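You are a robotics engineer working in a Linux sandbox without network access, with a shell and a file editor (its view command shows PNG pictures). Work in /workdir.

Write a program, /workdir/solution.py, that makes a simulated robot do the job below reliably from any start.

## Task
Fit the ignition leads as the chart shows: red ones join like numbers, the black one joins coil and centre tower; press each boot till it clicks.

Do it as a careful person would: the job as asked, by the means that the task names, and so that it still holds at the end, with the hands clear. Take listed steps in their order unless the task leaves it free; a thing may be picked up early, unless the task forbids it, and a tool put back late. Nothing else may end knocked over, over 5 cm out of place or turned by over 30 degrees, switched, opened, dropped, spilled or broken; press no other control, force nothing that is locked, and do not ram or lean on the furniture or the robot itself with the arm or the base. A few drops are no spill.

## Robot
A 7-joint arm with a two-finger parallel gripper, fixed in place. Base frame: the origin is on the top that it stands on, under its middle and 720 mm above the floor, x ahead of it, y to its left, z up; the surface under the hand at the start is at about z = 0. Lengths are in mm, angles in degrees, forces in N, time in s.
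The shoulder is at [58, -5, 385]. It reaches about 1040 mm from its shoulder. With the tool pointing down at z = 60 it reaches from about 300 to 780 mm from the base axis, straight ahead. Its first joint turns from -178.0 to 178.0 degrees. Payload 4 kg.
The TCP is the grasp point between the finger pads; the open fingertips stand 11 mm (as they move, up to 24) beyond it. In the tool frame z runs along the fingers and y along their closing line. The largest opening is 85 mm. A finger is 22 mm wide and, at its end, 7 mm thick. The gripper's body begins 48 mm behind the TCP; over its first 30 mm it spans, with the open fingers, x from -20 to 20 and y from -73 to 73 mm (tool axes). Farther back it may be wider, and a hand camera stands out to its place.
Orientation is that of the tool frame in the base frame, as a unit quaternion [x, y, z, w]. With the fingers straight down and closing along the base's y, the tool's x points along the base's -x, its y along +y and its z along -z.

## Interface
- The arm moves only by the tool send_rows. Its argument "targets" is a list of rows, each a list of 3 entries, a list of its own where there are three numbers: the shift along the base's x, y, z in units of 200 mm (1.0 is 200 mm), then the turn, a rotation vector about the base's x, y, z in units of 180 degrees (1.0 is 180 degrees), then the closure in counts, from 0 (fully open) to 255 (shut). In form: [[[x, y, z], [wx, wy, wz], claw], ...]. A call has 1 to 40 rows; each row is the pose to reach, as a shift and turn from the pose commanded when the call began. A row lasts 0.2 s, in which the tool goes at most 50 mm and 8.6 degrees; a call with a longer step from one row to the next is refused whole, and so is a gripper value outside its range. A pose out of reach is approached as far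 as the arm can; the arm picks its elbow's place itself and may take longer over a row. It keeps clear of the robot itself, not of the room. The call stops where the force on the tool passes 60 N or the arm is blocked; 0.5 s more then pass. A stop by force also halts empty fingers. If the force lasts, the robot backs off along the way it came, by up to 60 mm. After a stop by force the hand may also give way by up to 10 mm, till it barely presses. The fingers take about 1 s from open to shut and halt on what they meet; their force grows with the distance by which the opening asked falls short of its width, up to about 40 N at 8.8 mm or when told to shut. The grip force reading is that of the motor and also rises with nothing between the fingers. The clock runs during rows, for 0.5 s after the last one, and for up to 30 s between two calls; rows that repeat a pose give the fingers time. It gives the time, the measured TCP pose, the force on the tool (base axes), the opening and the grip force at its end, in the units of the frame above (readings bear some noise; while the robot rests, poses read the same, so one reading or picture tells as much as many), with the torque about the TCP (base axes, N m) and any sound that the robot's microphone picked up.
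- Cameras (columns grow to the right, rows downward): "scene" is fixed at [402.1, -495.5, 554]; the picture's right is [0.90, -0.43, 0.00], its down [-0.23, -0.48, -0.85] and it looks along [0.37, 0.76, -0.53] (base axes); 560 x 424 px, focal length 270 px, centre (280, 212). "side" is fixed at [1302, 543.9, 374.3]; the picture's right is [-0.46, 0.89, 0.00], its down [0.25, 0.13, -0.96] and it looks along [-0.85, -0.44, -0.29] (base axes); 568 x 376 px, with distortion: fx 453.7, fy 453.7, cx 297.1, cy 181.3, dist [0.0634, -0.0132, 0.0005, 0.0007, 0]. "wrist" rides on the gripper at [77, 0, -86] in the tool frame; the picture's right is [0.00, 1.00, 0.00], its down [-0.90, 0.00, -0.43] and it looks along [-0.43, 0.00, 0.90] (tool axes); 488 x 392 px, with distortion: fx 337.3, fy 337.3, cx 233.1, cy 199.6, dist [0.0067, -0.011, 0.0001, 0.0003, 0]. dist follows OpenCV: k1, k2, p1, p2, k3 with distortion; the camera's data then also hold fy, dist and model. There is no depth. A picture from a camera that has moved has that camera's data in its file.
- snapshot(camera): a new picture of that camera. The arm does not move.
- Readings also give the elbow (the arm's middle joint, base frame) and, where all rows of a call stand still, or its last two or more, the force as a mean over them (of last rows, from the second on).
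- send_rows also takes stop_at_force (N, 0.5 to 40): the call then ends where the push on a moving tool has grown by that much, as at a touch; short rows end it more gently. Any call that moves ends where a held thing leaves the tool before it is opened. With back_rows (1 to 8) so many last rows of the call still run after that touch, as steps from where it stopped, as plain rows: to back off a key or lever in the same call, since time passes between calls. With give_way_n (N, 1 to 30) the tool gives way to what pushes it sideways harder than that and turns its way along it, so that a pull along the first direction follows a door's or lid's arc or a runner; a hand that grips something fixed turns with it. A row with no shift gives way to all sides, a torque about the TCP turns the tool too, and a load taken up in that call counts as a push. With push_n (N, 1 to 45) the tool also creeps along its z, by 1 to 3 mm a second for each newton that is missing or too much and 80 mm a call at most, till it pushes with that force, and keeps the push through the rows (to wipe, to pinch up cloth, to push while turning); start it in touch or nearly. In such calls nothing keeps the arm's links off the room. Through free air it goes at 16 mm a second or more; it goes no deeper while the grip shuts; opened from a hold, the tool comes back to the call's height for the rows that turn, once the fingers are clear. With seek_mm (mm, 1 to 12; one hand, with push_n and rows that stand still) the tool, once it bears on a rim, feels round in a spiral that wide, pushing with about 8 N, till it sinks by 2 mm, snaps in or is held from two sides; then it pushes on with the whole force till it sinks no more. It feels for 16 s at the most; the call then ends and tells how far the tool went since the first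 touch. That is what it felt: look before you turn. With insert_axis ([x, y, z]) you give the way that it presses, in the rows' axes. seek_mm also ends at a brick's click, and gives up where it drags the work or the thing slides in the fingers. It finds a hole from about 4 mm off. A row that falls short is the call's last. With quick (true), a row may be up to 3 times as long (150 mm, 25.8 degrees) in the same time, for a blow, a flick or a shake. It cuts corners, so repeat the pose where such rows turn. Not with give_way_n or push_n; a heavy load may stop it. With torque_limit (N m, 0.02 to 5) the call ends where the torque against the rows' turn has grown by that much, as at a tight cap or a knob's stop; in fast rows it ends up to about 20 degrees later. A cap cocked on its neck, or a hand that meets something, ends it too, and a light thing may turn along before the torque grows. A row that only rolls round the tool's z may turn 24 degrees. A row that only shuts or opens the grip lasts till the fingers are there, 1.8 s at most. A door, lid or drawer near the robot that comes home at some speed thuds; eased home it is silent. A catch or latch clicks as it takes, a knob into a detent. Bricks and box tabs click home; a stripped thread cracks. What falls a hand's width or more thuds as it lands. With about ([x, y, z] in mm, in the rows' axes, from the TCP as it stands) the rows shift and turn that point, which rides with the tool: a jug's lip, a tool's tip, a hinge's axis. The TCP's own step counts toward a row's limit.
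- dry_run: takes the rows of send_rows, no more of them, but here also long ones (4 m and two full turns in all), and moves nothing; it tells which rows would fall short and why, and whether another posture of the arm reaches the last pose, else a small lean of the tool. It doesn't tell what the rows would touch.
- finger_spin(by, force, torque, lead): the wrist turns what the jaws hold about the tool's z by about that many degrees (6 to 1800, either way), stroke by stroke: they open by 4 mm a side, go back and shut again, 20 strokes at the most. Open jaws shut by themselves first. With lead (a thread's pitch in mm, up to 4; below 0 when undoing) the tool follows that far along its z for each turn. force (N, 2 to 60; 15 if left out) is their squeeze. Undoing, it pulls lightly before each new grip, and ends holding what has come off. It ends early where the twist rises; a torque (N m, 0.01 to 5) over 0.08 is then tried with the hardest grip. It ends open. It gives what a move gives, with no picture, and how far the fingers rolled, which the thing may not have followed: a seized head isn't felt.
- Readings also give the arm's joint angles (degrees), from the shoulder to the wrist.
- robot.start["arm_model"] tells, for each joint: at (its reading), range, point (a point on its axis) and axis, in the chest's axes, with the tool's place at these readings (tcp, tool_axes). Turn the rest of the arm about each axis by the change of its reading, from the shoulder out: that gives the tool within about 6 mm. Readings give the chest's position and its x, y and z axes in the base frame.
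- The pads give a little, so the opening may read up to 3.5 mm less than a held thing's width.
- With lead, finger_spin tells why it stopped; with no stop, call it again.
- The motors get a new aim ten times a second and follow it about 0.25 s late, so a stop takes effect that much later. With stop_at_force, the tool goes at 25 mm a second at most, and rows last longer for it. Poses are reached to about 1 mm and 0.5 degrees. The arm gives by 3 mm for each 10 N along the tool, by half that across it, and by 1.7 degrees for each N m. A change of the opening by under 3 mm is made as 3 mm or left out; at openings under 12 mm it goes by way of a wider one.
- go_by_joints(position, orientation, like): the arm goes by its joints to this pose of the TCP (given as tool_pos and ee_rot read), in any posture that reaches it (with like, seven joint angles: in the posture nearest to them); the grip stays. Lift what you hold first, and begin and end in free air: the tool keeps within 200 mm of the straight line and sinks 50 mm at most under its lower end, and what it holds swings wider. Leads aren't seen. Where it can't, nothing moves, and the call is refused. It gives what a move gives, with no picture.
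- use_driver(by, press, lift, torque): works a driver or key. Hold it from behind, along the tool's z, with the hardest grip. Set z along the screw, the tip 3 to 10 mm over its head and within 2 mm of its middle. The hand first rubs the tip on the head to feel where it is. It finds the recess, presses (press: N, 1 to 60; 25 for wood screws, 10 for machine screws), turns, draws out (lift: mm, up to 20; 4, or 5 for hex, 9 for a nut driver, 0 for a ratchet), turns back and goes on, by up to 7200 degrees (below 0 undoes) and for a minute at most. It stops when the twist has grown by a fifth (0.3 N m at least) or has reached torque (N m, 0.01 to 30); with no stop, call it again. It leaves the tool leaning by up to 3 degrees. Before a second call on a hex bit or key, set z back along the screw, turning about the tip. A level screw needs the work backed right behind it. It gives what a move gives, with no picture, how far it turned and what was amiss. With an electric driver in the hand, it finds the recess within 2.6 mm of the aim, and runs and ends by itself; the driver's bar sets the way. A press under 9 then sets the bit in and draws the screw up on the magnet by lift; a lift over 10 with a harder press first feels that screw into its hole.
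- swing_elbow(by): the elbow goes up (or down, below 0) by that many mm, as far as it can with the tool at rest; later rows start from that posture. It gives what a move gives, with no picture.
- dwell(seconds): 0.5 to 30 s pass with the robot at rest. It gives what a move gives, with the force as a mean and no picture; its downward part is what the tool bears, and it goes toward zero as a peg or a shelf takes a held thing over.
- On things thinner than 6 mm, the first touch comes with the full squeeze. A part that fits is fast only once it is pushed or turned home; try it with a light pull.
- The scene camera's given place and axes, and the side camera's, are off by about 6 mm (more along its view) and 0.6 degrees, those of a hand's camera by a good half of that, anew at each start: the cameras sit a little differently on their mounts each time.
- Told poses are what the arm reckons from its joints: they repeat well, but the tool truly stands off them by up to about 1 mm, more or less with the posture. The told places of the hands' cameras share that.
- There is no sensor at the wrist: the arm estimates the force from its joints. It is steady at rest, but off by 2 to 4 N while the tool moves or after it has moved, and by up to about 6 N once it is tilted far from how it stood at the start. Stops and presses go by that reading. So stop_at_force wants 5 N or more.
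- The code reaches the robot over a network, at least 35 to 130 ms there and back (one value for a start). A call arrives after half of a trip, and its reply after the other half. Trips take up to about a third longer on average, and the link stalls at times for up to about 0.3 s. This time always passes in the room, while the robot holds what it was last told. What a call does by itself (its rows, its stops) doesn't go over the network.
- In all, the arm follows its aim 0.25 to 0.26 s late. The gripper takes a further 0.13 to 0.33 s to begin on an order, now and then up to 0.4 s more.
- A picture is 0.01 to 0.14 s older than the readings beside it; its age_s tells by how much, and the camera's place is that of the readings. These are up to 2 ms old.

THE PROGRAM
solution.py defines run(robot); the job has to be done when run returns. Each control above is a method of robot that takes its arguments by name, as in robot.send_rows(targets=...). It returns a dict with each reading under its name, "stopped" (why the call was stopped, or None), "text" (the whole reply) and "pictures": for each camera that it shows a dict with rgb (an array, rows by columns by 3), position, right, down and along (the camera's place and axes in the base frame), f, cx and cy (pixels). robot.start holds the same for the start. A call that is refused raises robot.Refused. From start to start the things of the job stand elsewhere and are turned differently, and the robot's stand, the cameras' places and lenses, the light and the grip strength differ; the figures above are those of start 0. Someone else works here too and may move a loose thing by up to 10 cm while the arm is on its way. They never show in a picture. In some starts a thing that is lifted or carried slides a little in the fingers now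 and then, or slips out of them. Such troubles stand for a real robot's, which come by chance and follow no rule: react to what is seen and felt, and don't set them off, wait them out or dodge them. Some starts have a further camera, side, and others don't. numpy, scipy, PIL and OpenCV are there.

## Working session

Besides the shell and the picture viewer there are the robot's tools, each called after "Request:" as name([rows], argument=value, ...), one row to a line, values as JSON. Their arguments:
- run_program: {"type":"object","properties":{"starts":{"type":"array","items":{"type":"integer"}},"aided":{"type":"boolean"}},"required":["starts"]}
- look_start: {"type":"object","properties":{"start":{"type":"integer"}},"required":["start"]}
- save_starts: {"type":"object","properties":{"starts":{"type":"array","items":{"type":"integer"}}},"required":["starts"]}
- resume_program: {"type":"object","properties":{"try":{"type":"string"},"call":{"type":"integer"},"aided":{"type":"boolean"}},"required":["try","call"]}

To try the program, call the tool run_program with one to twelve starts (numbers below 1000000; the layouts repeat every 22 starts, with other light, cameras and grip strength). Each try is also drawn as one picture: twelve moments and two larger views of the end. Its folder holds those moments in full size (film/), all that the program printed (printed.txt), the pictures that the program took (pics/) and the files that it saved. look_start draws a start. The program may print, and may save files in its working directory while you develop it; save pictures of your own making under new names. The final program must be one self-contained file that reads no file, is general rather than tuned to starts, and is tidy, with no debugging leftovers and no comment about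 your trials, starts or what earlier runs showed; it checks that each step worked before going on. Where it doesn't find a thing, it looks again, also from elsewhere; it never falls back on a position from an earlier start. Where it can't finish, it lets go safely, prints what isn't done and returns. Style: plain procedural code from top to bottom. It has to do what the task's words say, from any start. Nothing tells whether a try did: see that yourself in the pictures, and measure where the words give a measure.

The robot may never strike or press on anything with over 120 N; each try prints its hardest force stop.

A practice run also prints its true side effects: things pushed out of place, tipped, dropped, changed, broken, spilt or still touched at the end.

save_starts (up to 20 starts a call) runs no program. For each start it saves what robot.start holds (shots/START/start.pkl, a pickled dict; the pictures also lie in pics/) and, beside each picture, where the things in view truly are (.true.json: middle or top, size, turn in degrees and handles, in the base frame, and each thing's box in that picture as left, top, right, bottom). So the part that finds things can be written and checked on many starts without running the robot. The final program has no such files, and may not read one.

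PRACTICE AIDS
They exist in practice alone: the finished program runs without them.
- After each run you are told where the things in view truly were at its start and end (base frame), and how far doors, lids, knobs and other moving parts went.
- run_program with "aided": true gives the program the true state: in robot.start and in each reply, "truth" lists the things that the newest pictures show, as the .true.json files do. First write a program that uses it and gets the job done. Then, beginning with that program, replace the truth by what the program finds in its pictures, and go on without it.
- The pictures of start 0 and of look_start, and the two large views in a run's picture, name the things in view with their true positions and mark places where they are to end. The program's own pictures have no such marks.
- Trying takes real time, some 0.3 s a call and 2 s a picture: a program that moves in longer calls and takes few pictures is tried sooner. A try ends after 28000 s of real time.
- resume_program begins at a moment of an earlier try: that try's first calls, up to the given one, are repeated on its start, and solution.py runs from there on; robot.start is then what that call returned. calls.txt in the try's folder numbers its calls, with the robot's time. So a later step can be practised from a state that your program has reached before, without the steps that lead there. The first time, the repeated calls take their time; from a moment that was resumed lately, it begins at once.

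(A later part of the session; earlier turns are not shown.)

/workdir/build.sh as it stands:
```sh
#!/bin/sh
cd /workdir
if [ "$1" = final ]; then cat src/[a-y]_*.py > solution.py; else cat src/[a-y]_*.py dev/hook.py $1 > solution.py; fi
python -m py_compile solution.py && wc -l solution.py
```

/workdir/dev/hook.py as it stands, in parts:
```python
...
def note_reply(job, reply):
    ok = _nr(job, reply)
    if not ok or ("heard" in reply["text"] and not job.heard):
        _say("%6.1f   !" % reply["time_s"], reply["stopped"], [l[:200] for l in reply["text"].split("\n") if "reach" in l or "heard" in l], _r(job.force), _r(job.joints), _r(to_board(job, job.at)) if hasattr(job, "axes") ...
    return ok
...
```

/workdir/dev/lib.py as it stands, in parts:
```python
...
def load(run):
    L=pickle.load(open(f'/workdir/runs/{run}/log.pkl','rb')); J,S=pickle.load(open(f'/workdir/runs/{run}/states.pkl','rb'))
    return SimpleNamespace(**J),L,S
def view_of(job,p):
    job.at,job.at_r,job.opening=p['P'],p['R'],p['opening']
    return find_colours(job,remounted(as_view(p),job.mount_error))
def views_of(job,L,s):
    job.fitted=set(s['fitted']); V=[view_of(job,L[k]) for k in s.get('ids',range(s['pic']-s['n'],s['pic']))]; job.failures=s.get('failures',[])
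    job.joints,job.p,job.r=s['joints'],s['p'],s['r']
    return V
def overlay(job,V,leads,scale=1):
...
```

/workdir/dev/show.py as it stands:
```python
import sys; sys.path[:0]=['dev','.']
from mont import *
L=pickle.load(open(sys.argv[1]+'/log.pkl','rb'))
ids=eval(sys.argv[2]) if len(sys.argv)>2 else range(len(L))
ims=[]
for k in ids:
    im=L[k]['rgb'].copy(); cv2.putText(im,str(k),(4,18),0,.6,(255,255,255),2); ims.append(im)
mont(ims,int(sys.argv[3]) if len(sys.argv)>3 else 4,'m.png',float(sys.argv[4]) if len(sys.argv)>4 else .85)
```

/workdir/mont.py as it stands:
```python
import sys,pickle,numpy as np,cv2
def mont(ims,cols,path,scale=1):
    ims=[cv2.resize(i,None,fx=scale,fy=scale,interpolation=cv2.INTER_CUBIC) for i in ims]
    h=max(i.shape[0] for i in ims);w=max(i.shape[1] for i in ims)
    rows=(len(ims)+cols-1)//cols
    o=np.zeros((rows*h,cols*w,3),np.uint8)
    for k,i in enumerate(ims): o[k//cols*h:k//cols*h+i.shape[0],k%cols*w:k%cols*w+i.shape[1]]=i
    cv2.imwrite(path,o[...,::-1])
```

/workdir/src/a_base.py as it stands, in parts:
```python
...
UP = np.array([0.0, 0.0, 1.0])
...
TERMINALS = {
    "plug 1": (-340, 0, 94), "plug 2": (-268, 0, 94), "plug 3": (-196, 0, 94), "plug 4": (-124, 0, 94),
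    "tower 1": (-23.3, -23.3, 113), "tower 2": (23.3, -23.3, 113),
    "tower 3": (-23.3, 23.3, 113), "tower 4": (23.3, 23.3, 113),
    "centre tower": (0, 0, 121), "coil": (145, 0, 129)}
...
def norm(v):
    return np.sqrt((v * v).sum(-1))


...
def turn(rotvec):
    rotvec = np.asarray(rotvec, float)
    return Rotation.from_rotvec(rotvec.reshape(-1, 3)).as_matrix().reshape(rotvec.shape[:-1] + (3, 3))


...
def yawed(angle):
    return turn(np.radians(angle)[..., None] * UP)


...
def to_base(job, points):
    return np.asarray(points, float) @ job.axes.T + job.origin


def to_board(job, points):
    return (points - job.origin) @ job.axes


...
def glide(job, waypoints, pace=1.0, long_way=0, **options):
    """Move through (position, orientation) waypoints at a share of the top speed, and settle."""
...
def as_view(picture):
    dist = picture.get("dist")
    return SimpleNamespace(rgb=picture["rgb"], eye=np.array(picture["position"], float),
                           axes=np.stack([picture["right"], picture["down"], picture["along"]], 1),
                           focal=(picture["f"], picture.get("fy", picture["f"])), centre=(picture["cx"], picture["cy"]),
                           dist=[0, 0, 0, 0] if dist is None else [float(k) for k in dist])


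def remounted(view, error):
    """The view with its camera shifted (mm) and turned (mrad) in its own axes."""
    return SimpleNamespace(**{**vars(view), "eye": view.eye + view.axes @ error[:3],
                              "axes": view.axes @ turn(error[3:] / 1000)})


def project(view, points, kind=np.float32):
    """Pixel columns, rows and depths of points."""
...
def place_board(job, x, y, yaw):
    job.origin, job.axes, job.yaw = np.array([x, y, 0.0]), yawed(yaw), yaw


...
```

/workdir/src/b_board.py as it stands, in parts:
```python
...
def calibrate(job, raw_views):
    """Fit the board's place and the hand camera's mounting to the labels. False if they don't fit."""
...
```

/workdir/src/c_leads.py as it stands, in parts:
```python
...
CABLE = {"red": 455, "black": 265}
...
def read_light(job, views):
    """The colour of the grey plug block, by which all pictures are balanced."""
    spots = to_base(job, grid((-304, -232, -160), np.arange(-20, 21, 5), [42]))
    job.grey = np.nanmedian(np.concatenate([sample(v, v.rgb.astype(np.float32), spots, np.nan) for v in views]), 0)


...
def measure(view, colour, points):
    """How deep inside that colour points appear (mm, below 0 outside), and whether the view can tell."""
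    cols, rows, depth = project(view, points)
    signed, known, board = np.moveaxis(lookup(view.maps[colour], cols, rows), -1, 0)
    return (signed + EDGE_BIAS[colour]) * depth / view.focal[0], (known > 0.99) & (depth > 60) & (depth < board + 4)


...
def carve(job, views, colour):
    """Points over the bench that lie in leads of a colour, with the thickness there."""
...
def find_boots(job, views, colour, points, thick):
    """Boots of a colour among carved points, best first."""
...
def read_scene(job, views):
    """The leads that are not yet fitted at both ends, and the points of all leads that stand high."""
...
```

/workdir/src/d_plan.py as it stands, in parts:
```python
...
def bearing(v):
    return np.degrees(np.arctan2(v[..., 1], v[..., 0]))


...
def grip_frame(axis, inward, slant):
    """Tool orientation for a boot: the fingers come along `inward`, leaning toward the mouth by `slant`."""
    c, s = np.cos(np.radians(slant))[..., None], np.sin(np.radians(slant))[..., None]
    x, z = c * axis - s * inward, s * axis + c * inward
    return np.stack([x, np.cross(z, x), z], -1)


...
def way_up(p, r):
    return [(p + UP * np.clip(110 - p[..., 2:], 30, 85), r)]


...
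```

```bash
cd /workdir && cat > dev/x1.py <<'EOF'


def run(robot):
    job = SimpleNamespace(robot=robot, opening=0, fitted=set())
    note_reply(job, robot.start); job.p, job.r = job.at, job.at_r
    place_board(job, 470, 338.1, 44.99)
    mouth, slant = np.array([17.1, 0, 29.2]), np.array(25.2)
    def report(tag):
        T = [t for t in robot.snapshot(camera="scene")["truth"] if t["name"] == "black lead boot"]
        C = sorted([(norm(np.array(t["centre"]) - job.at), t["centre"], t["tilt"]) for t in T])
        if len(C) == 2:
            d = (np.array(C[1][1]) - C[0][1]) @ job.axes
            print("%-22s t %.0f bearing %.0f r %.0f dz %.0f tilt held %d" % (tag, job.reply["time_s"], bearing(d), norm(d[:2]), d[2], C[0][2]))
        else: print(tag, C)
    def pose(heading, trail=0, tilt=0):
        r = turn(np.radians(tilt) * np.cross(UP, yawed(job.yaw + trail)[:, 0])) @ grip_frame(-UP, yawed(job.yaw + heading)[:, 0], slant)
        return to_base(job, (60, -170, 260)) - r @ mouth, r
    glide(job, way_up(job.p, job.r), 0.4); report("lifted")
    glide(job, [pose(0, 180, 45)], 0.6); report("h0 tilt45 to 180")
    glide(job, [pose(0, 180, 20)], 0.6); report("h0 tilt20 to 180")
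EOF
cat > dev/x1.py <<'EOF'


def run(robot):
    job = SimpleNamespace(robot=robot, opening=0, fitted=set())
    note_reply(job, robot.start); job.p, job.r = job.at, job.at_r
    place_board(job, 470, 338.1, 44.99)
    mouth, slant = np.array([17.1, 0, 29.2]), np.array(25.2)
    def report(tag):
        T = [t for t in robot.snapshot(camera="scene")["truth"] if t["name"] == "black lead boot"]
        C = sorted([(norm(np.array(t["centre"]) - job.at), t["centre"], t["tilt"]) for t in T])
        if len(C) == 2:
            d = (np.array(C[1][1]) - C[0][1]) @ job.axes
            print("%-22s t %.0f bearing %.0f r %.0f dz %.0f tilt held %d" % (tag, job.reply["time_s"], bearing(d), norm(d[:2]), d[2], C[0][2]))
        else: print(tag, C)
    def pose(heading, trail=0, tilt=0):
        r = turn(np.radians(tilt) * np.cross(UP, yawed(job.yaw + trail)[:, 0])) @ grip_frame(-UP, yawed(job.yaw + heading)[:, 0], slant)
        return to_base(job, (-60, -220, 260)) - r @ mouth, r
    def wait(s): note_reply(job, robot.dwell(seconds=s))
    def go(h, tr=0, ti=0, w=5):
        glide(job, [pose(h, tr, ti)], 0.5); report("h%d trail %d tilt %d" % (h, tr, ti)); wait(w); report("   waited")
    glide(job, way_up(job.p, job.r), 0.4); report("lifted")
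    go(180, 180, 45); go(120, 180, 20); go(90, 180, 20); go(90, 180, 10); go(90, 180, 5); go(90, 180, 0, 15)
    go(90, 90, 20); go(90); go(60); go(30)
    go(30, -60, 20); go(30, -60, 10); go(30, -60, 5); go(30)
    go(60, -20, 20); go(60, -60, 20, 15); go(60, -60, 10); go(60, -60, 5); go(60)
EOF
./build.sh dev/x1.py
```

```text
1312 solution.py
```

Request:
resume_program(try="014_start6", call=201, aided=true)

```text
start 6: the program ran to its end; ended at 466 s after 78 calls; force stops 0; side effects: ig black b is still touched; picture: runs/015_start6/film.png
truly, at the start (base frame, mm): red ignition lead middle [627.0, 158.0, 4.0]; red lead boot middle [465.0, -36.0, 8.0], turned 140.0 degrees; red lead boot middle [789.0, 351.0, 8.0], turned 140.0 degrees; red ignition lead middle [525.0, 68.0, 4.0]; red lead boot middle [357.0, -120.0, 8.0], turned 138.0 degrees; red lead boot middle [692.0, 257.0, 8.0], turned 138.0 degrees; red ignition lead middle [613.0, 272.0, 4.0]; red lead boot middle [450.0, 80.0, 8.0], turned 140.0 degrees; red lead boot middle [777.0, 464.0, 8.0], turned 140.0 degrees; red ignition lead middle [437.0, 100.0, 4.0]; red lead boot middle [268.0, -88.0, 8.0], turned 138.0 degrees; red lead boot middle [605.0, 287.0, 8.0], turned 138.0 degrees; black ignition lead middle [579.0, 301.0, 5.0]; black lead boot middle [470.0, 188.0, 8.0], turned 136.0 degrees; black lead boot middle [688.0, 414.0, 8.0], turned 136.0 degrees; lead chart middle [334.0, 509.0, 133.0], turned 51.0 degrees
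truly, at the end (base frame, mm): red ignition lead middle [377.0, 272.0, 236.0]; red lead boot middle [331.0, 198.0, 99.0], turned 157.0 degrees; red lead boot middle [436.0, 337.0, 119.0], turned -109.0 degrees; red ignition lead middle [416.0, 315.0, 238.0]; red lead boot middle [382.0, 249.0, 100.0], turned 138.0 degrees; red lead boot middle [469.0, 370.0, 119.0], turned -65.0 degrees; red ignition lead middle [613.0, 272.0, 4.0]; red lead boot middle [450.0, 80.0, 8.0], turned 140.0 degrees; red lead boot middle [777.0, 464.0, 8.0], turned 140.0 degrees; red ignition lead middle [437.0, 99.0, 4.0]; red lead boot middle [268.0, -88.0, 8.0], turned 138.0 degrees; red lead boot middle [605.0, 287.0, 8.0], turned 138.0 degrees; black ignition lead middle [635.0, 220.0, 330.0]; black lead boot middle [703.0, 312.0, 246.0], turned -156.0 degrees; black lead boot middle [582.0, 141.0, 285.0], turned -52.0 degrees
bearing -179 r 238 dz -114 tilt held 45
   waited              t 311 bearing 180 r 217 dz -135 tilt held 45
h120 trail 180 tilt 20 t 314 bearing 168 r 219 dz -121 tilt held 39
   waited              t 320 bearing 170 r 219 dz -121 tilt held 39
h90 trail 180 tilt 20  t 324 bearing 179 r 217 dz -74 tilt held 20
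   waited              t 330 bearing 175 r 215 dz -75 tilt held 20
h90 trail 180 tilt 10  t 332 bearing 167 r 210 dz -63 tilt held 10
   waited              t 338 bearing 169 r 211 dz -63 tilt held 10
h90 trail 180 tilt 5   t 339 bearing 169 r 210 dz -63 tilt held 10
   waited              t 344 bearing 169 r 211 dz -63 tilt held 10
h90 trail 180 tilt 0   t 345 bearing 167 r 211 dz -56 tilt held 9
   waited              t 361 bearing 166 r 210 dz -59 tilt held 9
h90 trail 90 tilt 20   t 363 bearing 110 r 228 dz -69 tilt held 21
   waited              t 369 bearing 110 r 228 dz -69 tilt held 21
h90 trail 0 tilt 0     t 370 bearing 105 r 213 dz -59 tilt held 9
   waited              t 376 bearing 103 r 215 dz -57 tilt held 9
h60 trail 0 tilt 0     t 378 bearing 83 r 212 dz -38 tilt held 1
   waited              t 384 bearing 90 r 211 dz -39 tilt held 1
h30 trail 0 tilt 0     t 386 bearing 43 r 213 dz -37 tilt held 1
   waited              t 392 bearing 66 r 211 dz -38 tilt held 1
h30 trail -60 tilt 20  t 394 bearing -80 r 210 dz -73 tilt held 20
   waited              t 399 bearing -49 r 214 dz -77 tilt held 20
h30 trail -60 tilt 10  t 401 bearing -42 r 210 dz -59 tilt held 10
   waited              t 406 bearing -43 r 211 dz -57 tilt held 10
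h30 trail -60 tilt 5   t 408 bearing -37 r 207 dz -53 tilt held 5
   waited              t 413 bearing -37 r 209 dz -50 tilt held 5
h30 trail 0 tilt 0     t 414 bearing -27 r 207 dz -40 tilt held 1
   waited              t 420 bearing -15 r 209 dz -40 tilt held 1
h60 trail -20 tilt 20  t 423 bearing -12 r 213 dz -82 tilt held 20
   waited              t 428 bearing -12 r 213 dz -81 tilt held 20
h60 trail -60 tilt 20  t 430 bearing -58 r 212 dz -73 tilt held 20
   waited              t 446 bearing -46 r 212 dz -74 tilt held 20
h60 trail -60 tilt 10  t 447 bearing -32 r 211 dz -50 tilt held 10
   waited              t 453 bearing -34 r 212 dz -50 tilt held 10
h60 trail -60 tilt 5   t 454 bearing -24 r 207 dz -45 tilt held 5
   waited              t 460 bearing -23 r 209 dz -44 tilt held 5
h60 trail 0 tilt 0     t 461 bearing -4 r 208 dz -39 tilt held 1
   waited              t 466 bearing 10 r 209 dz -39 tilt held 1
```

```bash
cd /workdir && export OMP_NUM_THREADS=1 OPENBLAS_NUM_THREADS=1 && cat > dev/t17.py <<'EOF'
from lib import *
import resource
job,L,S=load(sys.argv[1]); SS=[x for x in S if x['kind']=='scene']
for k in eval(sys.argv[2]):
    V=views_of(job,L,SS[k])
    for colour in CABLE:
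        t=time.process_time(); pts,th=carve(job,V,colour); t1=time.process_time(); m1=resource.getrusage(0).ru_maxrss/1e3
        B=find_boots(job,V,colour,pts,th)
        print(k,colour,len(V),len(pts),(th>5.3).sum(),'%.1f %.1f'%(t1-t,time.process_time()-t1),m1,resource.getrusage(0).ru_maxrss/1e3,[(to_board(job,b.mouth).round().tolist(),round(b.score,2)) for b in B[:5]])
        b=to_board(job,pts); c,n=np.unique((b//60).astype(int),axis=0,return_counts=True); o=np.argsort(-n)[:6]; print('    ',[((c[i]*60+30).tolist(),int(n[i])) for i in o])
EOF
python dev/t17.py 014_start6 "[5,6]"; python dev/t17.py 014_start12 "[7]"; free -m; cut -c1-200 runs/014_start7/dev.txt | grep -v "^        red" | sed -n '/373.3 plan/,+6p'
```

```text
5 red 4 9619 1021 0.1 0.4 267.704 267.704 [([-468.0, -159.0, 8.0], np.float64(0.95)), ([-197.0, 1.0, 73.0], np.float64(0.85)), ([-124.0, 1.0, 74.0], np.float64(0.81)), ([-220.0, -169.0, 8.0], np.float64(0.77)), ([-23.0, 23.0, 93.0], np.float64(0.76))]
     [([-210, -150, 30], 1031), ([270, -150, 30], 901), ([90, -150, 30], 781), ([30, -150, 30], 761), ([-450, -150, 30], 736), ([-30, -150, 30], 533)]
5 black 4 10035 3168 0.1 0.3 271.016 271.016 [([-2.0, 0.0, 98.0], np.float64(0.71)), ([124.0, -8.0, 95.0], np.float64(0.57)), ([-486.0, 53.0, -5.0], np.float64(0.49)), ([144.0, -19.0, 100.0], np.float64(0.49)), ([-459.0, 54.0, 18.0], np.float64(0.48))]
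     [([-450, 30, 90], 2897), ([-450, 30, 30], 2008), ([-510, 30, 30], 595), ([-510, 30, 90], 526), ([30, 30, 150], 459), ([150, -30, 90], 449)]
6 red 7 9850 1345 0.1 0.8 294.744 294.744 [([-468.0, -159.0, 8.0], np.float64(0.95)), ([332.0, -125.0, 14.0], np.float64(0.95)), ([-197.0, 1.0, 73.0], np.float64(0.85)), ([-124.0, 1.0, 74.0], np.float64(0.81)), ([-220.0, -169.0, 8.0], np.float64(0.77))]
     [([-210, -150, 30], 1031), ([270, -150, 30], 926), ([90, -150, 30], 770), ([30, -150, 30], 761), ([-450, -150, 30], 736), ([330, -150, 30], 553)]
6 black 7 52381 32489 0.2 3.2 294.744 912.816 []
     [([390, 30, 210], 5341), ([390, 30, 270], 4891), ([330, -30, 270], 4161), ([390, -30, 210], 3942), ([390, 90, 210], 3484), ([330, 30, 270], 2904)]
7 red 7 8355 672 0.1 0.8 285.592 285.592 [([-331.0, -180.0, 8.0], np.float64(0.93)), ([-244.0, -263.0, 8.0], np.float64(0.91)), ([309.0, -216.0, 1.0], np.float64(0.91)), ([222.0, -196.0, 8.0], np.float64(0.89)), ([-125.0, 0.0, 75.0], np.float64(0.77))]
     [([270, -210, 30], 1540), ([210, -210, 30], 931), ([-210, -270, 30], 650), ([150, -210, 30], 357), ([210, -210, 90], 319), ([-330, -210, 30], 250)]
7 black 7 63787 43551 0.2 6.7 286.708 1511.668 [([311.0, 17.0, 68.0], np.float64(0.56)), ([319.0, 26.0, 68.0], np.float64(0.54)), ([415.0, 25.0, 94.0], np.float64(0.44)), ([311.0, -17.0, 65.0], np.float64(0.44)), ([368.0, 27.0, 89.0], np.float64(0.43))]
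     [([330, -30, 150], 8683), ([390, -30, 150], 5813), ([390, 30, 30], 5460), ([330, -30, 90], 5145), ([330, -30, 210], 4940), ([330, -30, 30], 4180)]
               total        used        free      shared  buff/cache   available
Mem:            3984         486        3123          13         602        3498
Swap:              0           0           0
 373.3 plan_fit [pic 50, cpu 0.2] coil mouth [-223.  -10.  115.] slant 25 roll 36 depth 6.5 open 30 head 110 trail 180 long 0 grasp 3.3 cost 6.0
 388.7 look_closely [pic 53, cpu 0.3] True score 0.93 moved [-0.1  0.5 -2. ] open 26 err [-0.4 -0.3 -0.9] tilt 36 true 37
 394.8 take [pic 53, cpu 0.0] False w 6.8 miss [-0.8 -0.2 -0.3] held [17.6  0.  29. ] 24.9
 397.9 put_back [pic 53, cpu 0.0] 
 413.2 read_scene [pic 57, cpu 2.4] scene 6 high 1319
        black -343 centre tower 0.80 [  0.   0. 102.] z-1.00 |  0.77 [-235.   -9.   82.] z-0.76
 413.2 plan_fit [pic 57, cpu 0.3] coil mouth [-235.   -9.   82.] slant 55 roll 15 depth 6.5 open 30 head 50 trail 180 long 0 grasp 1.7 cost 5.9
```

```bash
cd /workdir && python - <<'EOF'
import sys; sys.path[:0]=['dev','.']
from mont import *
ims=[]
for run,ids in (('014_start0',[53,54,55,56,57,58]),('014_start7',[51,52,53,54,55,58])):
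    L=pickle.load(open('runs/'+run+'/log.pkl','rb'))
    for k in ids:
        im=L[k]['rgb'].copy(); cv2.putText(im,run[4:]+' '+str(k),(4,18),0,.6,(255,255,255),2); ims.append(im)
mont(ims,4,'m.png',.8)
EOF
```

```text
(no output)
```

View /workdir/m.png

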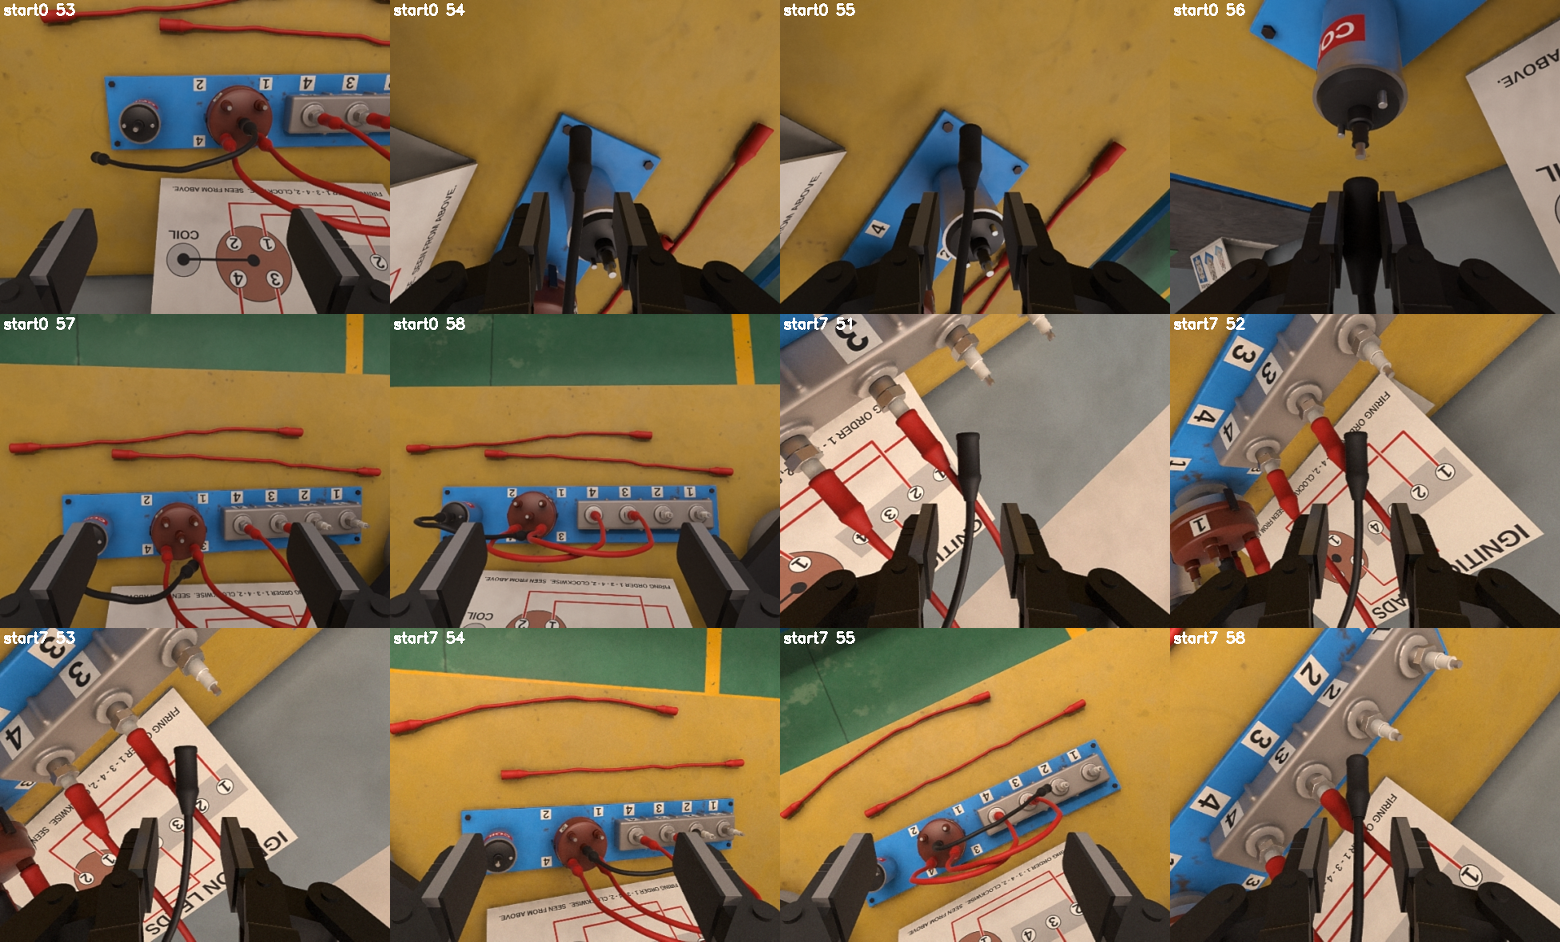

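```bash
cd /workdir && export OMP_NUM_THREADS=1 OPENBLAS_NUM_THREADS=1 && cat >> dev/lib.py <<'EOF'
def from_pics(run):
    import json
    L=[]
    for f in sorted(glob.glob(f'/workdir/runs/{run}/pics/*_wrist.png')):
        p=json.load(open(f[:-4]+'.json')); p['rgb']=cv2.imread(f)[...,::-1].copy(); L.append(p)
    job=SimpleNamespace(fitted=set(),opening=85,failures=[])
    v=as_view(L[0]); ref=pickle.load(open('/workdir/runs/014_start0/states.pkl','rb'))[0]
    for p in L:
        v=as_view(p); p['R']=v.axes@ref['camera_r'].T; p['P']=v.eye-p['R']@ref['camera_p']; p['opening']=85
    L=L[1:]
    import re
    x=[float(a) for a in re.findall(r'-?\d+\.\d*',open(f'/workdir/runs/{run}/dev.txt').readline().split('True')[1])]
    place_board(job,x[0],x[1],x[3]); raw=[as_view(p) for p in L[:7]]; calibrate(job,raw); read_light(job,[remounted(v,job.mount_error) for v in raw])
    return job,L
EOF
cat > dev/t18.py <<'EOF'
from lib import *
job,L=from_pics('014_start20'); print(len(L))
V=[view_of(job,L[k]) for k in range(69,73)]
ims=[]
for v in V:
    pts=to_base(job,TERMINALS['tower 3'])+np.outer((5,10,15),UP)
    print(measure(v,'red',pts),measure(v,'black',pts)[0])
    c,r,_=project(v,pts); c0,r0=int(c[1]),int(r[1])
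    im=cv2.resize(v.rgb[max(r0-50,0):r0+50,c0-60:c0+60],None,fx=4,fy=4); 
    m=cv2.resize(np.uint8(v.maps['red'][max(r0-50,0):r0+50,c0-60:c0+60,0]>0)*255,None,fx=4,fy=4)
    for a,b in zip(c,r): cv2.circle(im,(int((a-c0+60)*4+2),int((b-max(r0-50,0))*4+2)),2,(0,255,0),-1)
    ims+=[im,np.dstack([m]*3)]
mont(ims,4,'m.png',.8)
EOF
python dev/t18.py
```

```text
83
(array([-1.5, -1.7, -1.4], dtype=float32), array([ True,  True,  True])) [0.5 0.9 0.9]
(array([-1.1, -1.1, -1.3], dtype=float32), array([ True,  True,  True])) [-1.2 -1.6 -2. ]
(array([ 0.5, -1.4, -3.6], dtype=float32), array([False, False, False])) [-17.2 -18.5 -17.6]
(array([6.1, 6.5, 6.8], dtype=float32), array([ True,  True,  True])) [-15.9 -16.2 -16.6]
```

View /workdir/m.png

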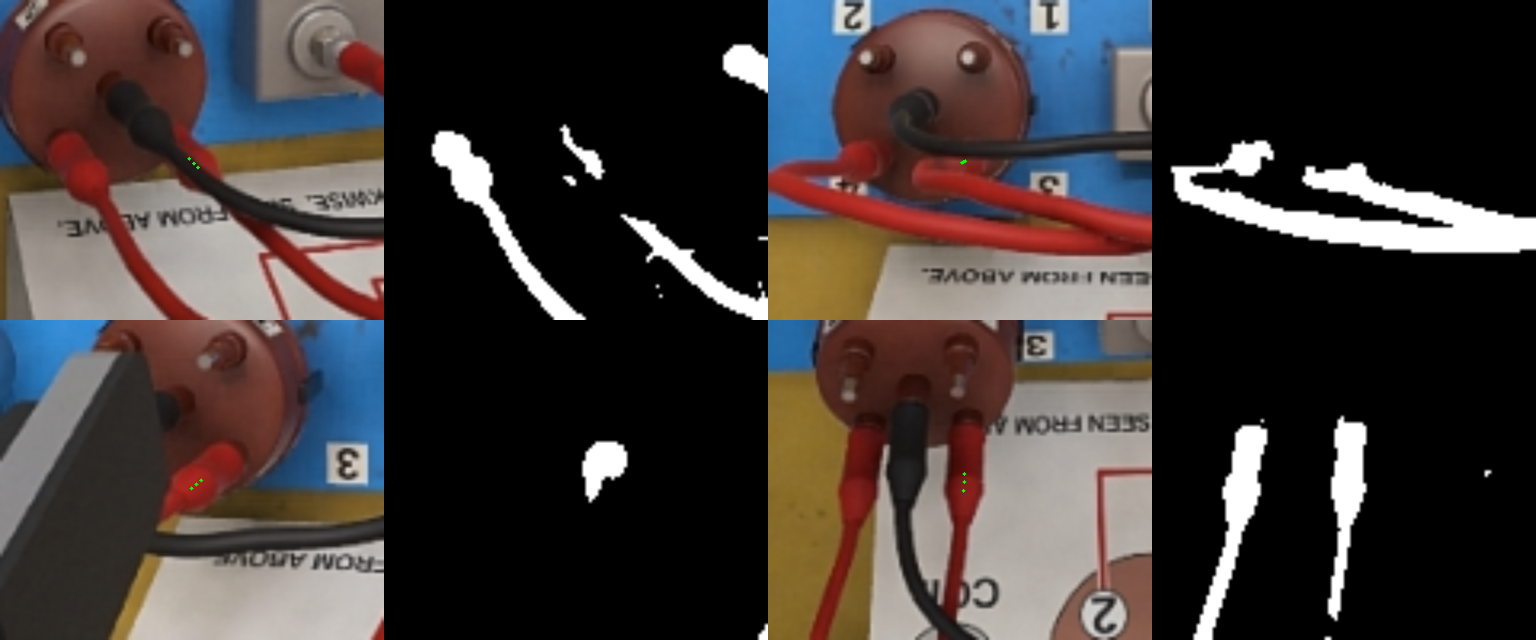

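```bash
cd /workdir && export OMP_NUM_THREADS=1 OPENBLAS_NUM_THREADS=1 && cat > dev/t18.py <<'EOF'
from lib import *
job,L=from_pics('014_start20')
V=[view_of(job,L[k]) for k in range(7,11)]
sc=read_scene(job,V)
for l in sc.leads:
    if len(l.ends)==1: print(to_board(job,l.cable)[::2].round())
ims=overlay(job,V,sc.leads)
for f in ['runs/014_start4/pics/000_scene.png','runs/014_start4/film/11_354s.png']:
    ims.append(cv2.resize(cv2.imread(f)[...,::-1],ims[0].shape[1::-1]))
mont(ims,3,'m.png',1)
EOF
ls runs/014_start4/film; python dev/t18.py
```

```text
00_0s.png
01_24s.png
02_46s.png
03_68s.png
04_85s.png
05_111s.png
06_132s.png
07_165s.png
08_195s.png
09_245s.png
10_288s.png
11_354s.png
[[ 244. -160.   10.]
 [ 225. -167.    8.]
 [ 206. -174.    9.]
 [ 188. -180.   12.]
 [ 169. -188.   10.]
 [ 151. -196.   10.]
 [ 132. -203.    8.]
 [ 113. -204.    5.]
 [  93. -206.    5.]
 [  73. -209.    4.]
 [  53. -212.    4.]
 [  33. -212.    3.]
 [  13. -212.    3.]
 [  -7. -213.    3.]
 [ -27. -215.    3.]
 [ -46. -217.    4.]
 [ -66. -220.    4.]
 [ -86. -223.    3.]
 [-106. -225.    6.]
 [-126. -225.   -4.]
 [-146. -226.    3.]
 [-165. -228.    3.]
 [-185. -232.    3.]
 [-205. -234.    4.]]
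```

View /workdir/m.png

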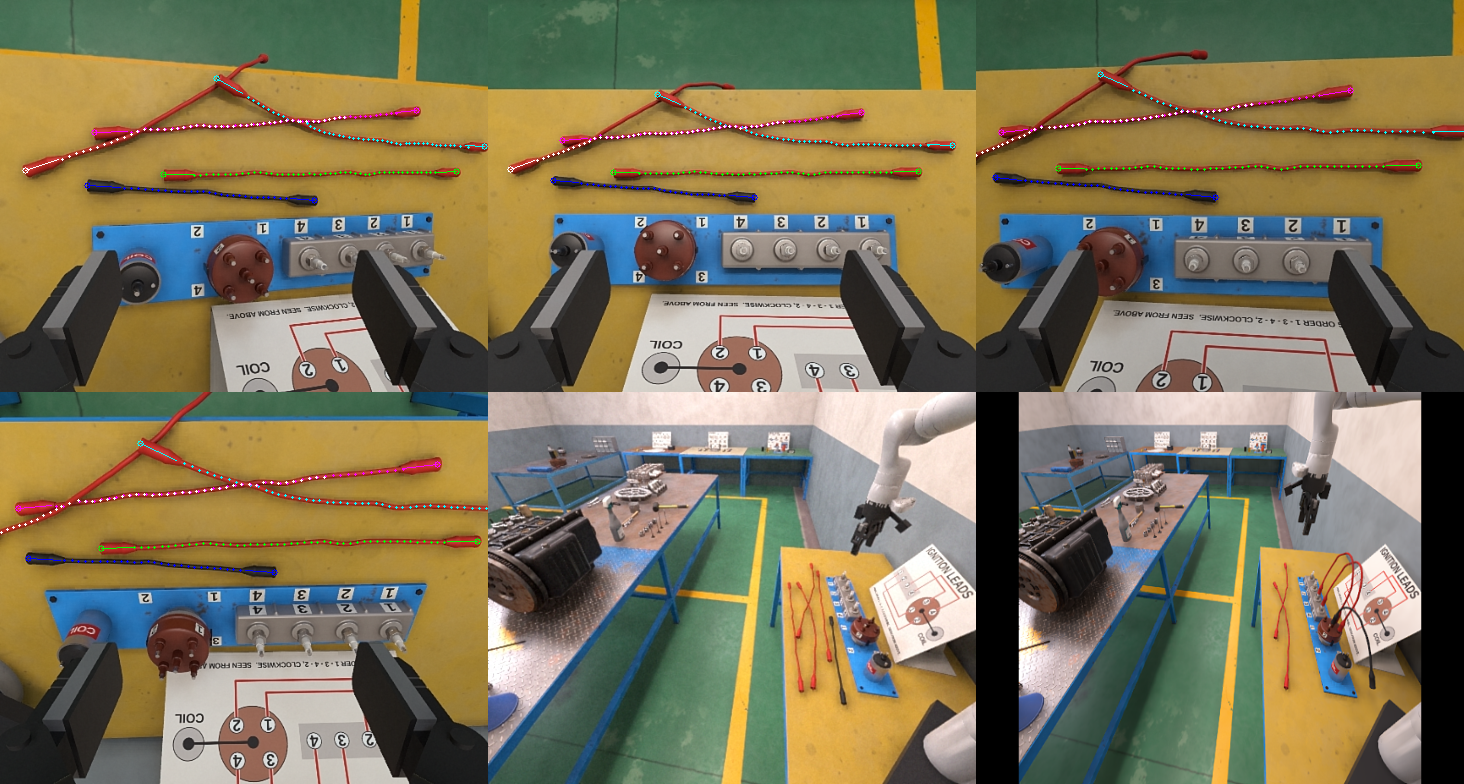

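```bash
cd /workdir && for s in 0 1 2 4 6 7 10 11 12 15 19; do echo "== $s"; grep -v "^        " runs/014_start$s/dev.txt | grep " ! \|False\|beside\|stuck\|sweep_aside\|put_back\|come_off" | cut -c1-230 | head -14; done; grep -h "plan_fit" runs/014_*/dev.txt | grep -v None | awk '{print $NF}' | sort -n | awk '{a[NR]=$1} END{for(i=1;i<=10;i++) printf "%s ", a[int(NR*i/10)]; print NR}'; sed -n '/calibrate/,/435.1/p' runs/014_start2/dev.txt | grep -v "^        \|above\|read_scene" | cut -c1-200
```

```text
== 0
 436.8   ! None ['heard: pop'] [-0.2 -0.7 -0.5] [ 12.1  40.8 -13.1  86.8 -35.   42.2 -92.2] [ 82.2 -53.5 265.5]
 449.9 has_come_off [pic 60, cpu 0.0] centre tower
 495.4 press [pic 67, cpu 0.0] beside -0.8:0,-1,7 -0.6:0,-2,13
 501.3 press [pic 68, cpu 0.0] beside -0.6:0,0,6 -0.4:-1,0,12
== 1
 211.4   ! None ['out of reach, approached as far as the arm can: row 4 (row 4: joint 4, 6 at its end (1 is at the shoulder); short by 23.0 mm and 0.0 degrees)'] [ 0.1 -2.4 -0.5] [-10.6  95.7  60.2   2.6  -2.4 115.   68.5] [-226.5
 246.3   ! stopped in row 4: the held thing left the tool; the commanded pose is now the measured one [] [ 0.2 -0.3 -0.1] [  2.8  44.1  27.4 117.9 -41.5  40.3 134.4] [ 107.2 -196.9  103. ]
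 249.6 put_back [pic 36, cpu 0.0] 
== 2
 194.4 sweep_aside [pic 28, cpu 0.0] 
 202.3 sweep_aside [pic 28, cpu 0.0] 
 204.0   ! stopped in row 4: the force on the tool changed by as much as was asked; the commanded pose now lies on the row's line, as far along as the tool got [] [-3.1 -2.   2.1] [-15.7  64.8  28.8  88.6 -80.   19.4  60.1] [-258.
 204.0 take [pic 28, cpu 0.0] False w 23.2 miss [ 2.1  0.7 -4.5] held [ 5.6 -0.  35.9] 55.2
 207.3 put_back [pic 28, cpu 0.0] 
 242.6   ! stopped in row 4: the force on the tool changed by as much as was asked; the commanded pose now lies on the row's line, as far along as the tool got [] [0.  0.  0.8] [ -4.3  90.6  69.8  48.4 -46.6  46.6 -33.4] [-377.1 -
 248.2 sweep_aside [pic 35, cpu 0.0] 
 249.9   ! stopped in row 4: the force on the tool changed by as much as was asked; the commanded pose now lies on the row's line, as far along as the tool got [] [-1.1  0.4  0.3] [ -4.5  90.4  69.5  48.1 -45.7  47.  -33.8] [-376.
 255.5 sweep_aside [pic 35, cpu 0.0] 
 257.4   ! stopped in row 5: the force on the tool changed by as much as was asked; the commanded pose now lies on the row's line, as far along as the tool got [] [-0.7  2.   2.4] [ -4.9  90.6  69.2  46.8 -44.4  48.  -34.8] [-376.
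 257.4 take [pic 35, cpu 0.0] False w 23.2 miss [  6.2  -2.4 -10.6] held [ 5.6 -0.  35.9] 55.2
 260.5 put_back [pic 35, cpu 0.0] 
 343.3   ! None ['heard: thud'] [0.1 2.6 0.7] [-11.1  83.9  25.2  16.3  23.3 106.   66.4] [-235.2 -123.1  195.1]
== 4
 348.9   ! stopped in row 4: the arm was blocked (upper arm on something outside); the commanded pose is now the measured one [] [ 2.3 -2.6 -2.4] [ 17.9 -35.   25.1 131.   22.8  72.8  44.2] [206.6  44.2 384.4]
== 6
== 7
 254.8 press [pic 37, cpu 0.0] beside 2.1:0,1,10
 261.7 press [pic 38, cpu 0.0] beside 0.1:0,1,3 4.2:2,3,3 5.3:3,3,9
 394.8 take [pic 53, cpu 0.0] False w 6.8 miss [-0.8 -0.2 -0.3] held [17.6  0.  29. ] 24.9
 397.9 put_back [pic 53, cpu 0.0] 
 642.3   ! None ['out of reach, approached as far as the arm can: row 4 (row 4: joint 4 at its end (1 is at the shoulder); short by 13.0 mm and 0.0 degrees)'] [ 0.3 -2.3  1.7] [-10.9  95.3  74.8   2.5 -11.5  97.4  79.5] [-327.2 -1
== 10
== 11
 252.8 sweep_aside [pic 37, cpu 0.0] 
== 12
  63.8 press [pic 13, cpu 0.0] beside -2.3:-1,1,11
 324.4 press [pic 48, cpu 0.0] beside -1.2:0,2,8 -0.8:-1,2,17
== 15
 343.7   ! None ['out of reach, approached as far as the arm can: row 7 (row 7: joint 5, 6 at its end (1 is at the shoulder); short by 8.0 mm and 3.0 degrees)'] [1.  0.3 1.2] [  47.1   52.5   33.5   29.5  174.5 -116.9   64.6] [  3
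 344.8   ! None ['out of reach, approached as far as the arm can: row 1 (row 1: joint 5, 6 at its end (1 is at the shoulder); short by 17.0 mm and 2.0 degrees)'] [1.3 0.2 1.2] [  49.6   50.4   34.5   31.9  175.5 -116.9   63.3] [ -
 487.9 look_closely [pic 76, cpu 0.3] False score 0.51 moved [0. 0. 0.] open 30 err [101.3  64.3  -6.3] tilt 53 true 0
 491.0 put_back [pic 76, cpu 0.0] 
== 19
1.6 3.0 5.1 6.5 9.8 15.6 18.5 26.4 581.8 19828.9 140
  29.3 calibrate [pic 6, cpu 0.4] True [ 336.2 -273.4    0. ] 134.76 [-0.2  4.7  5.2  0.4  0.9 -1.1]
  43.2 plan_fit [pic 10, cpu 0.6] plug 4 mouth [-362. -260.    8.] slant 35 roll 0 depth 6.5 open 30 head 90 trail -38 long 0 grasp 1.1 cost 7.4
  57.2 look_closely [pic 12, cpu 0.2] True score 0.95 moved [-0.3  1.7  0. ] open 30 err [ 0.6 -0.9  0.5] tilt 90 true 90
  62.2 take [pic 12, cpu 0.0] True w 16.8 miss [ 0.4 -0.8  0.2] held [12.6  0.  31.2] 34.7
  84.0 press [pic 13, cpu 0.0] home 3.4:0,0,0 7.4:0,-1,1 9.7:0,0,3 13.4:0,1,4 14.9:-1,1,11 15.8:-2,4,15 20.8:0,0,11*
 106.9 plan_fit [pic 17, cpu 0.2] tower 4 mouth [ 159. -242.    6.] slant 55 roll -18 depth 6.5 open 30 head 60 trail -171 long 0 grasp 5.7 cost 16.1
 122.6 look_closely [pic 20, cpu 0.3] True score 0.96 moved [-0.6  0.2 -0.1] open 30 err [ 0.9 -0.7 -0. ] tilt 48 true 49
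 127.7 take [pic 20, cpu 0.0] True w 16.5 miss [ 0.2  0.1 -0.7] held [ 5.6 -0.  35.9] 55.2
 145.7 press [pic 21, cpu 0.0] home 3.0:-1,-1,0 7.0:-1,-2,2 9.2:-2,-1,5 13.3:-1,-1,5 14.7:-1,-1,11 19.3:-2,0,9*
 168.3 plan_fit [pic 25, cpu 0.4] plug 3 mouth [-286. -133.    8.] slant 25 roll 0 depth 6.5 open 26 head 100 trail -18 long 0 grasp 10.6 cost 25.5
 185.0 look_closely [pic 28, cpu 0.3] True score 0.74 moved [-0.8  0.9 -0. ] open 26 err [ 0.8 -0.8 -0.5] tilt 90 true 89
 194.4 sweep_aside [pic 28, cpu 0.0] 
 202.3 sweep_aside [pic 28, cpu 0.0] 
 204.0   ! stopped in row 4: the force on the tool changed by as much as was asked; the commanded pose now lies on the row's line, as far along as the tool got [] [-3.1 -2.   2.1] [-15.7  64.8  28.8  
 204.0 take [pic 28, cpu 0.0] False w 23.2 miss [ 2.1  0.7 -4.5] held [ 5.6 -0.  35.9] 55.2
 207.3 put_back [pic 28, cpu 0.0] 
 223.8 plan_fit [pic 32, cpu 0.6] plug 3 mouth [-400.  -85.   12.] slant 35 roll 12 depth 6.5 open 30 head 90 trail -31 long 0 grasp 21.0 cost 33.2
 239.0 look_closely [pic 35, cpu 0.3] True score 0.80 moved [-0.2  1.9 -0.1] open 30 err [ 0.4 -0.3 -1.9] tilt 89 true 90
 242.6   ! stopped in row 4: the force on the tool changed by as much as was asked; the commanded pose now lies on the row's line, as far along as the tool got [] [0.  0.  0.8] [ -4.3  90.6  69.8  48.
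 248.2 sweep_aside [pic 35, cpu 0.0] 
 249.9   ! stopped in row 4: the force on the tool changed by as much as was asked; the commanded pose now lies on the row's line, as far along as the tool got [] [-1.1  0.4  0.3] [ -4.5  90.4  69.5  
 255.5 sweep_aside [pic 35, cpu 0.0] 
 257.4   ! stopped in row 5: the force on the tool changed by as much as was asked; the commanded pose now lies on the row's line, as far along as the tool got [] [-0.7  2.   2.4] [ -4.9  90.6  69.2  
 257.4 take [pic 35, cpu 0.0] False w 23.2 miss [  6.2  -2.4 -10.6] held [ 5.6 -0.  35.9] 55.2
 260.5 put_back [pic 35, cpu 0.0] 
 277.4 plan_fit [pic 39, cpu 0.5] plug 3 mouth [-431. -103.    8.] slant 35 roll 12 depth 4.5 open 30 head 90 trail -21 long 0 grasp 25.2 cost 26.4
 292.4 plan_fit [pic 42, cpu 0.6] plug 3 mouth [-431. -103.    8.] slant 35 roll 12 depth 4.5 open 23 head 90 trail -21 long 0 grasp 25.5 cost 26.7
 309.1 look_closely [pic 45, cpu 0.3] True score 0.74 moved [-0.6  2.   0. ] open 23 err [-0.4 -0.4  0.5] tilt 90 true 91
 314.2 take [pic 45, cpu 0.0] True w 17.6 miss [-0.2 -0.3 -0.1] held [10.5 -0.  33.3] 35.4
 336.0 press [pic 46, cpu 0.0] home 3.3:0,1,1 7.5:-1,2,4 8.9:-1,1,6 12.2:-4,2,7 13.4:-2,3,13 14.5:-1,3,17 19.4:-1,0,15*
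 343.3   ! None ['heard: thud'] [0.1 2.6 0.7] [-11.1  83.9  25.2  16.3  23.3 106.   66.4] [-235.2 -123.1  195.1]
 355.8 plan_fit [pic 50, cpu 0.2] tower 3 mouth [ 151. -136.    6.] slant 45 roll -18 depth 6.5 open 26 head 50 trail -172 long 0 grasp 7.7 cost 24.8
 371.3 plan_fit [pic 53, cpu 0.2] tower 3 mouth [ 152. -135.    6.] slant 45 roll -17 depth 6.5 open 26 head 50 trail -172 long 0 grasp 6.5 cost 18.3
 391.1 look_closely [pic 56, cpu 0.3] True score 0.90 moved [0.6 0.4 0.1] open 23 err [1.3 0.1 0.1] tilt 48 true 46
 397.1 take [pic 56, cpu 0.0] True w 18.5 miss [-0.6  0.2 -0.7] held [ 9.2  0.  34.2] 45.0
 416.2 press [pic 57, cpu 0.0] home 3.2:0,1,0 6.7:1,1,2 8.6:0,0,5 12.4:0,0,6 14.0:0,0,12 18.7:0,0,14*
```

```bash
cd /workdir && python dev/show.py runs/014_start2 "[23,24,25,28,30,31,35,38,45,46,48,49]" 4 0.8; sed -n '/145.7 press/,/204.0 take/p' runs/014_start2/dev.txt | cut -c1-200 | head -12
```

```text
 145.7 press [pic 21, cpu 0.0] home 3.0:-1,-1,0 7.0:-1,-2,2 9.2:-2,-1,5 13.3:-1,-1,5 14.7:-1,-1,11 19.3:-2,0,9*
 168.3 read_scene [pic 25, cpu 2.9] scene 2 high 805
        red 22  0.95 [ 267. -152.    8.] z0.00 |  0.73 [-286. -133.    8.] z0.00
        red 28  0.93 [ 127. -195.    8.] z0.00 |  0.76 [-400.  -84.   12.] z0.03
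        red 55  0.84 [-431. -109.    8.] z0.00 |  0.62 [ 124. -130.    8.] z0.00
        black 25  0.90 [222. -94.   8.] z0.00 |  0.84 [-141. -100.    8.] z0.00
 168.3 plan_fit [pic 25, cpu 0.4] plug 3 mouth [-286. -133.    8.] slant 25 roll 0 depth 6.5 open 26 head 100 trail -18 long 0 grasp 10.6 cost 25.5
 185.0 look_closely [pic 28, cpu 0.3] True score 0.74 moved [-0.8  0.9 -0. ] open 26 err [ 0.8 -0.8 -0.5] tilt 90 true 89
 194.4 sweep_aside [pic 28, cpu 0.0] 
 202.3 sweep_aside [pic 28, cpu 0.0] 
 204.0   ! stopped in row 4: the force on the tool changed by as much as was asked; the commanded pose now lies on the row's line, as far along as the tool got [] [-3.1 -2.   2.1] [-15.7  64.8  28.8  
 204.0 take [pic 28, cpu 0.0] False w 23.2 miss [ 2.1  0.7 -4.5] held [ 5.6 -0.  35.9] 55.2
```

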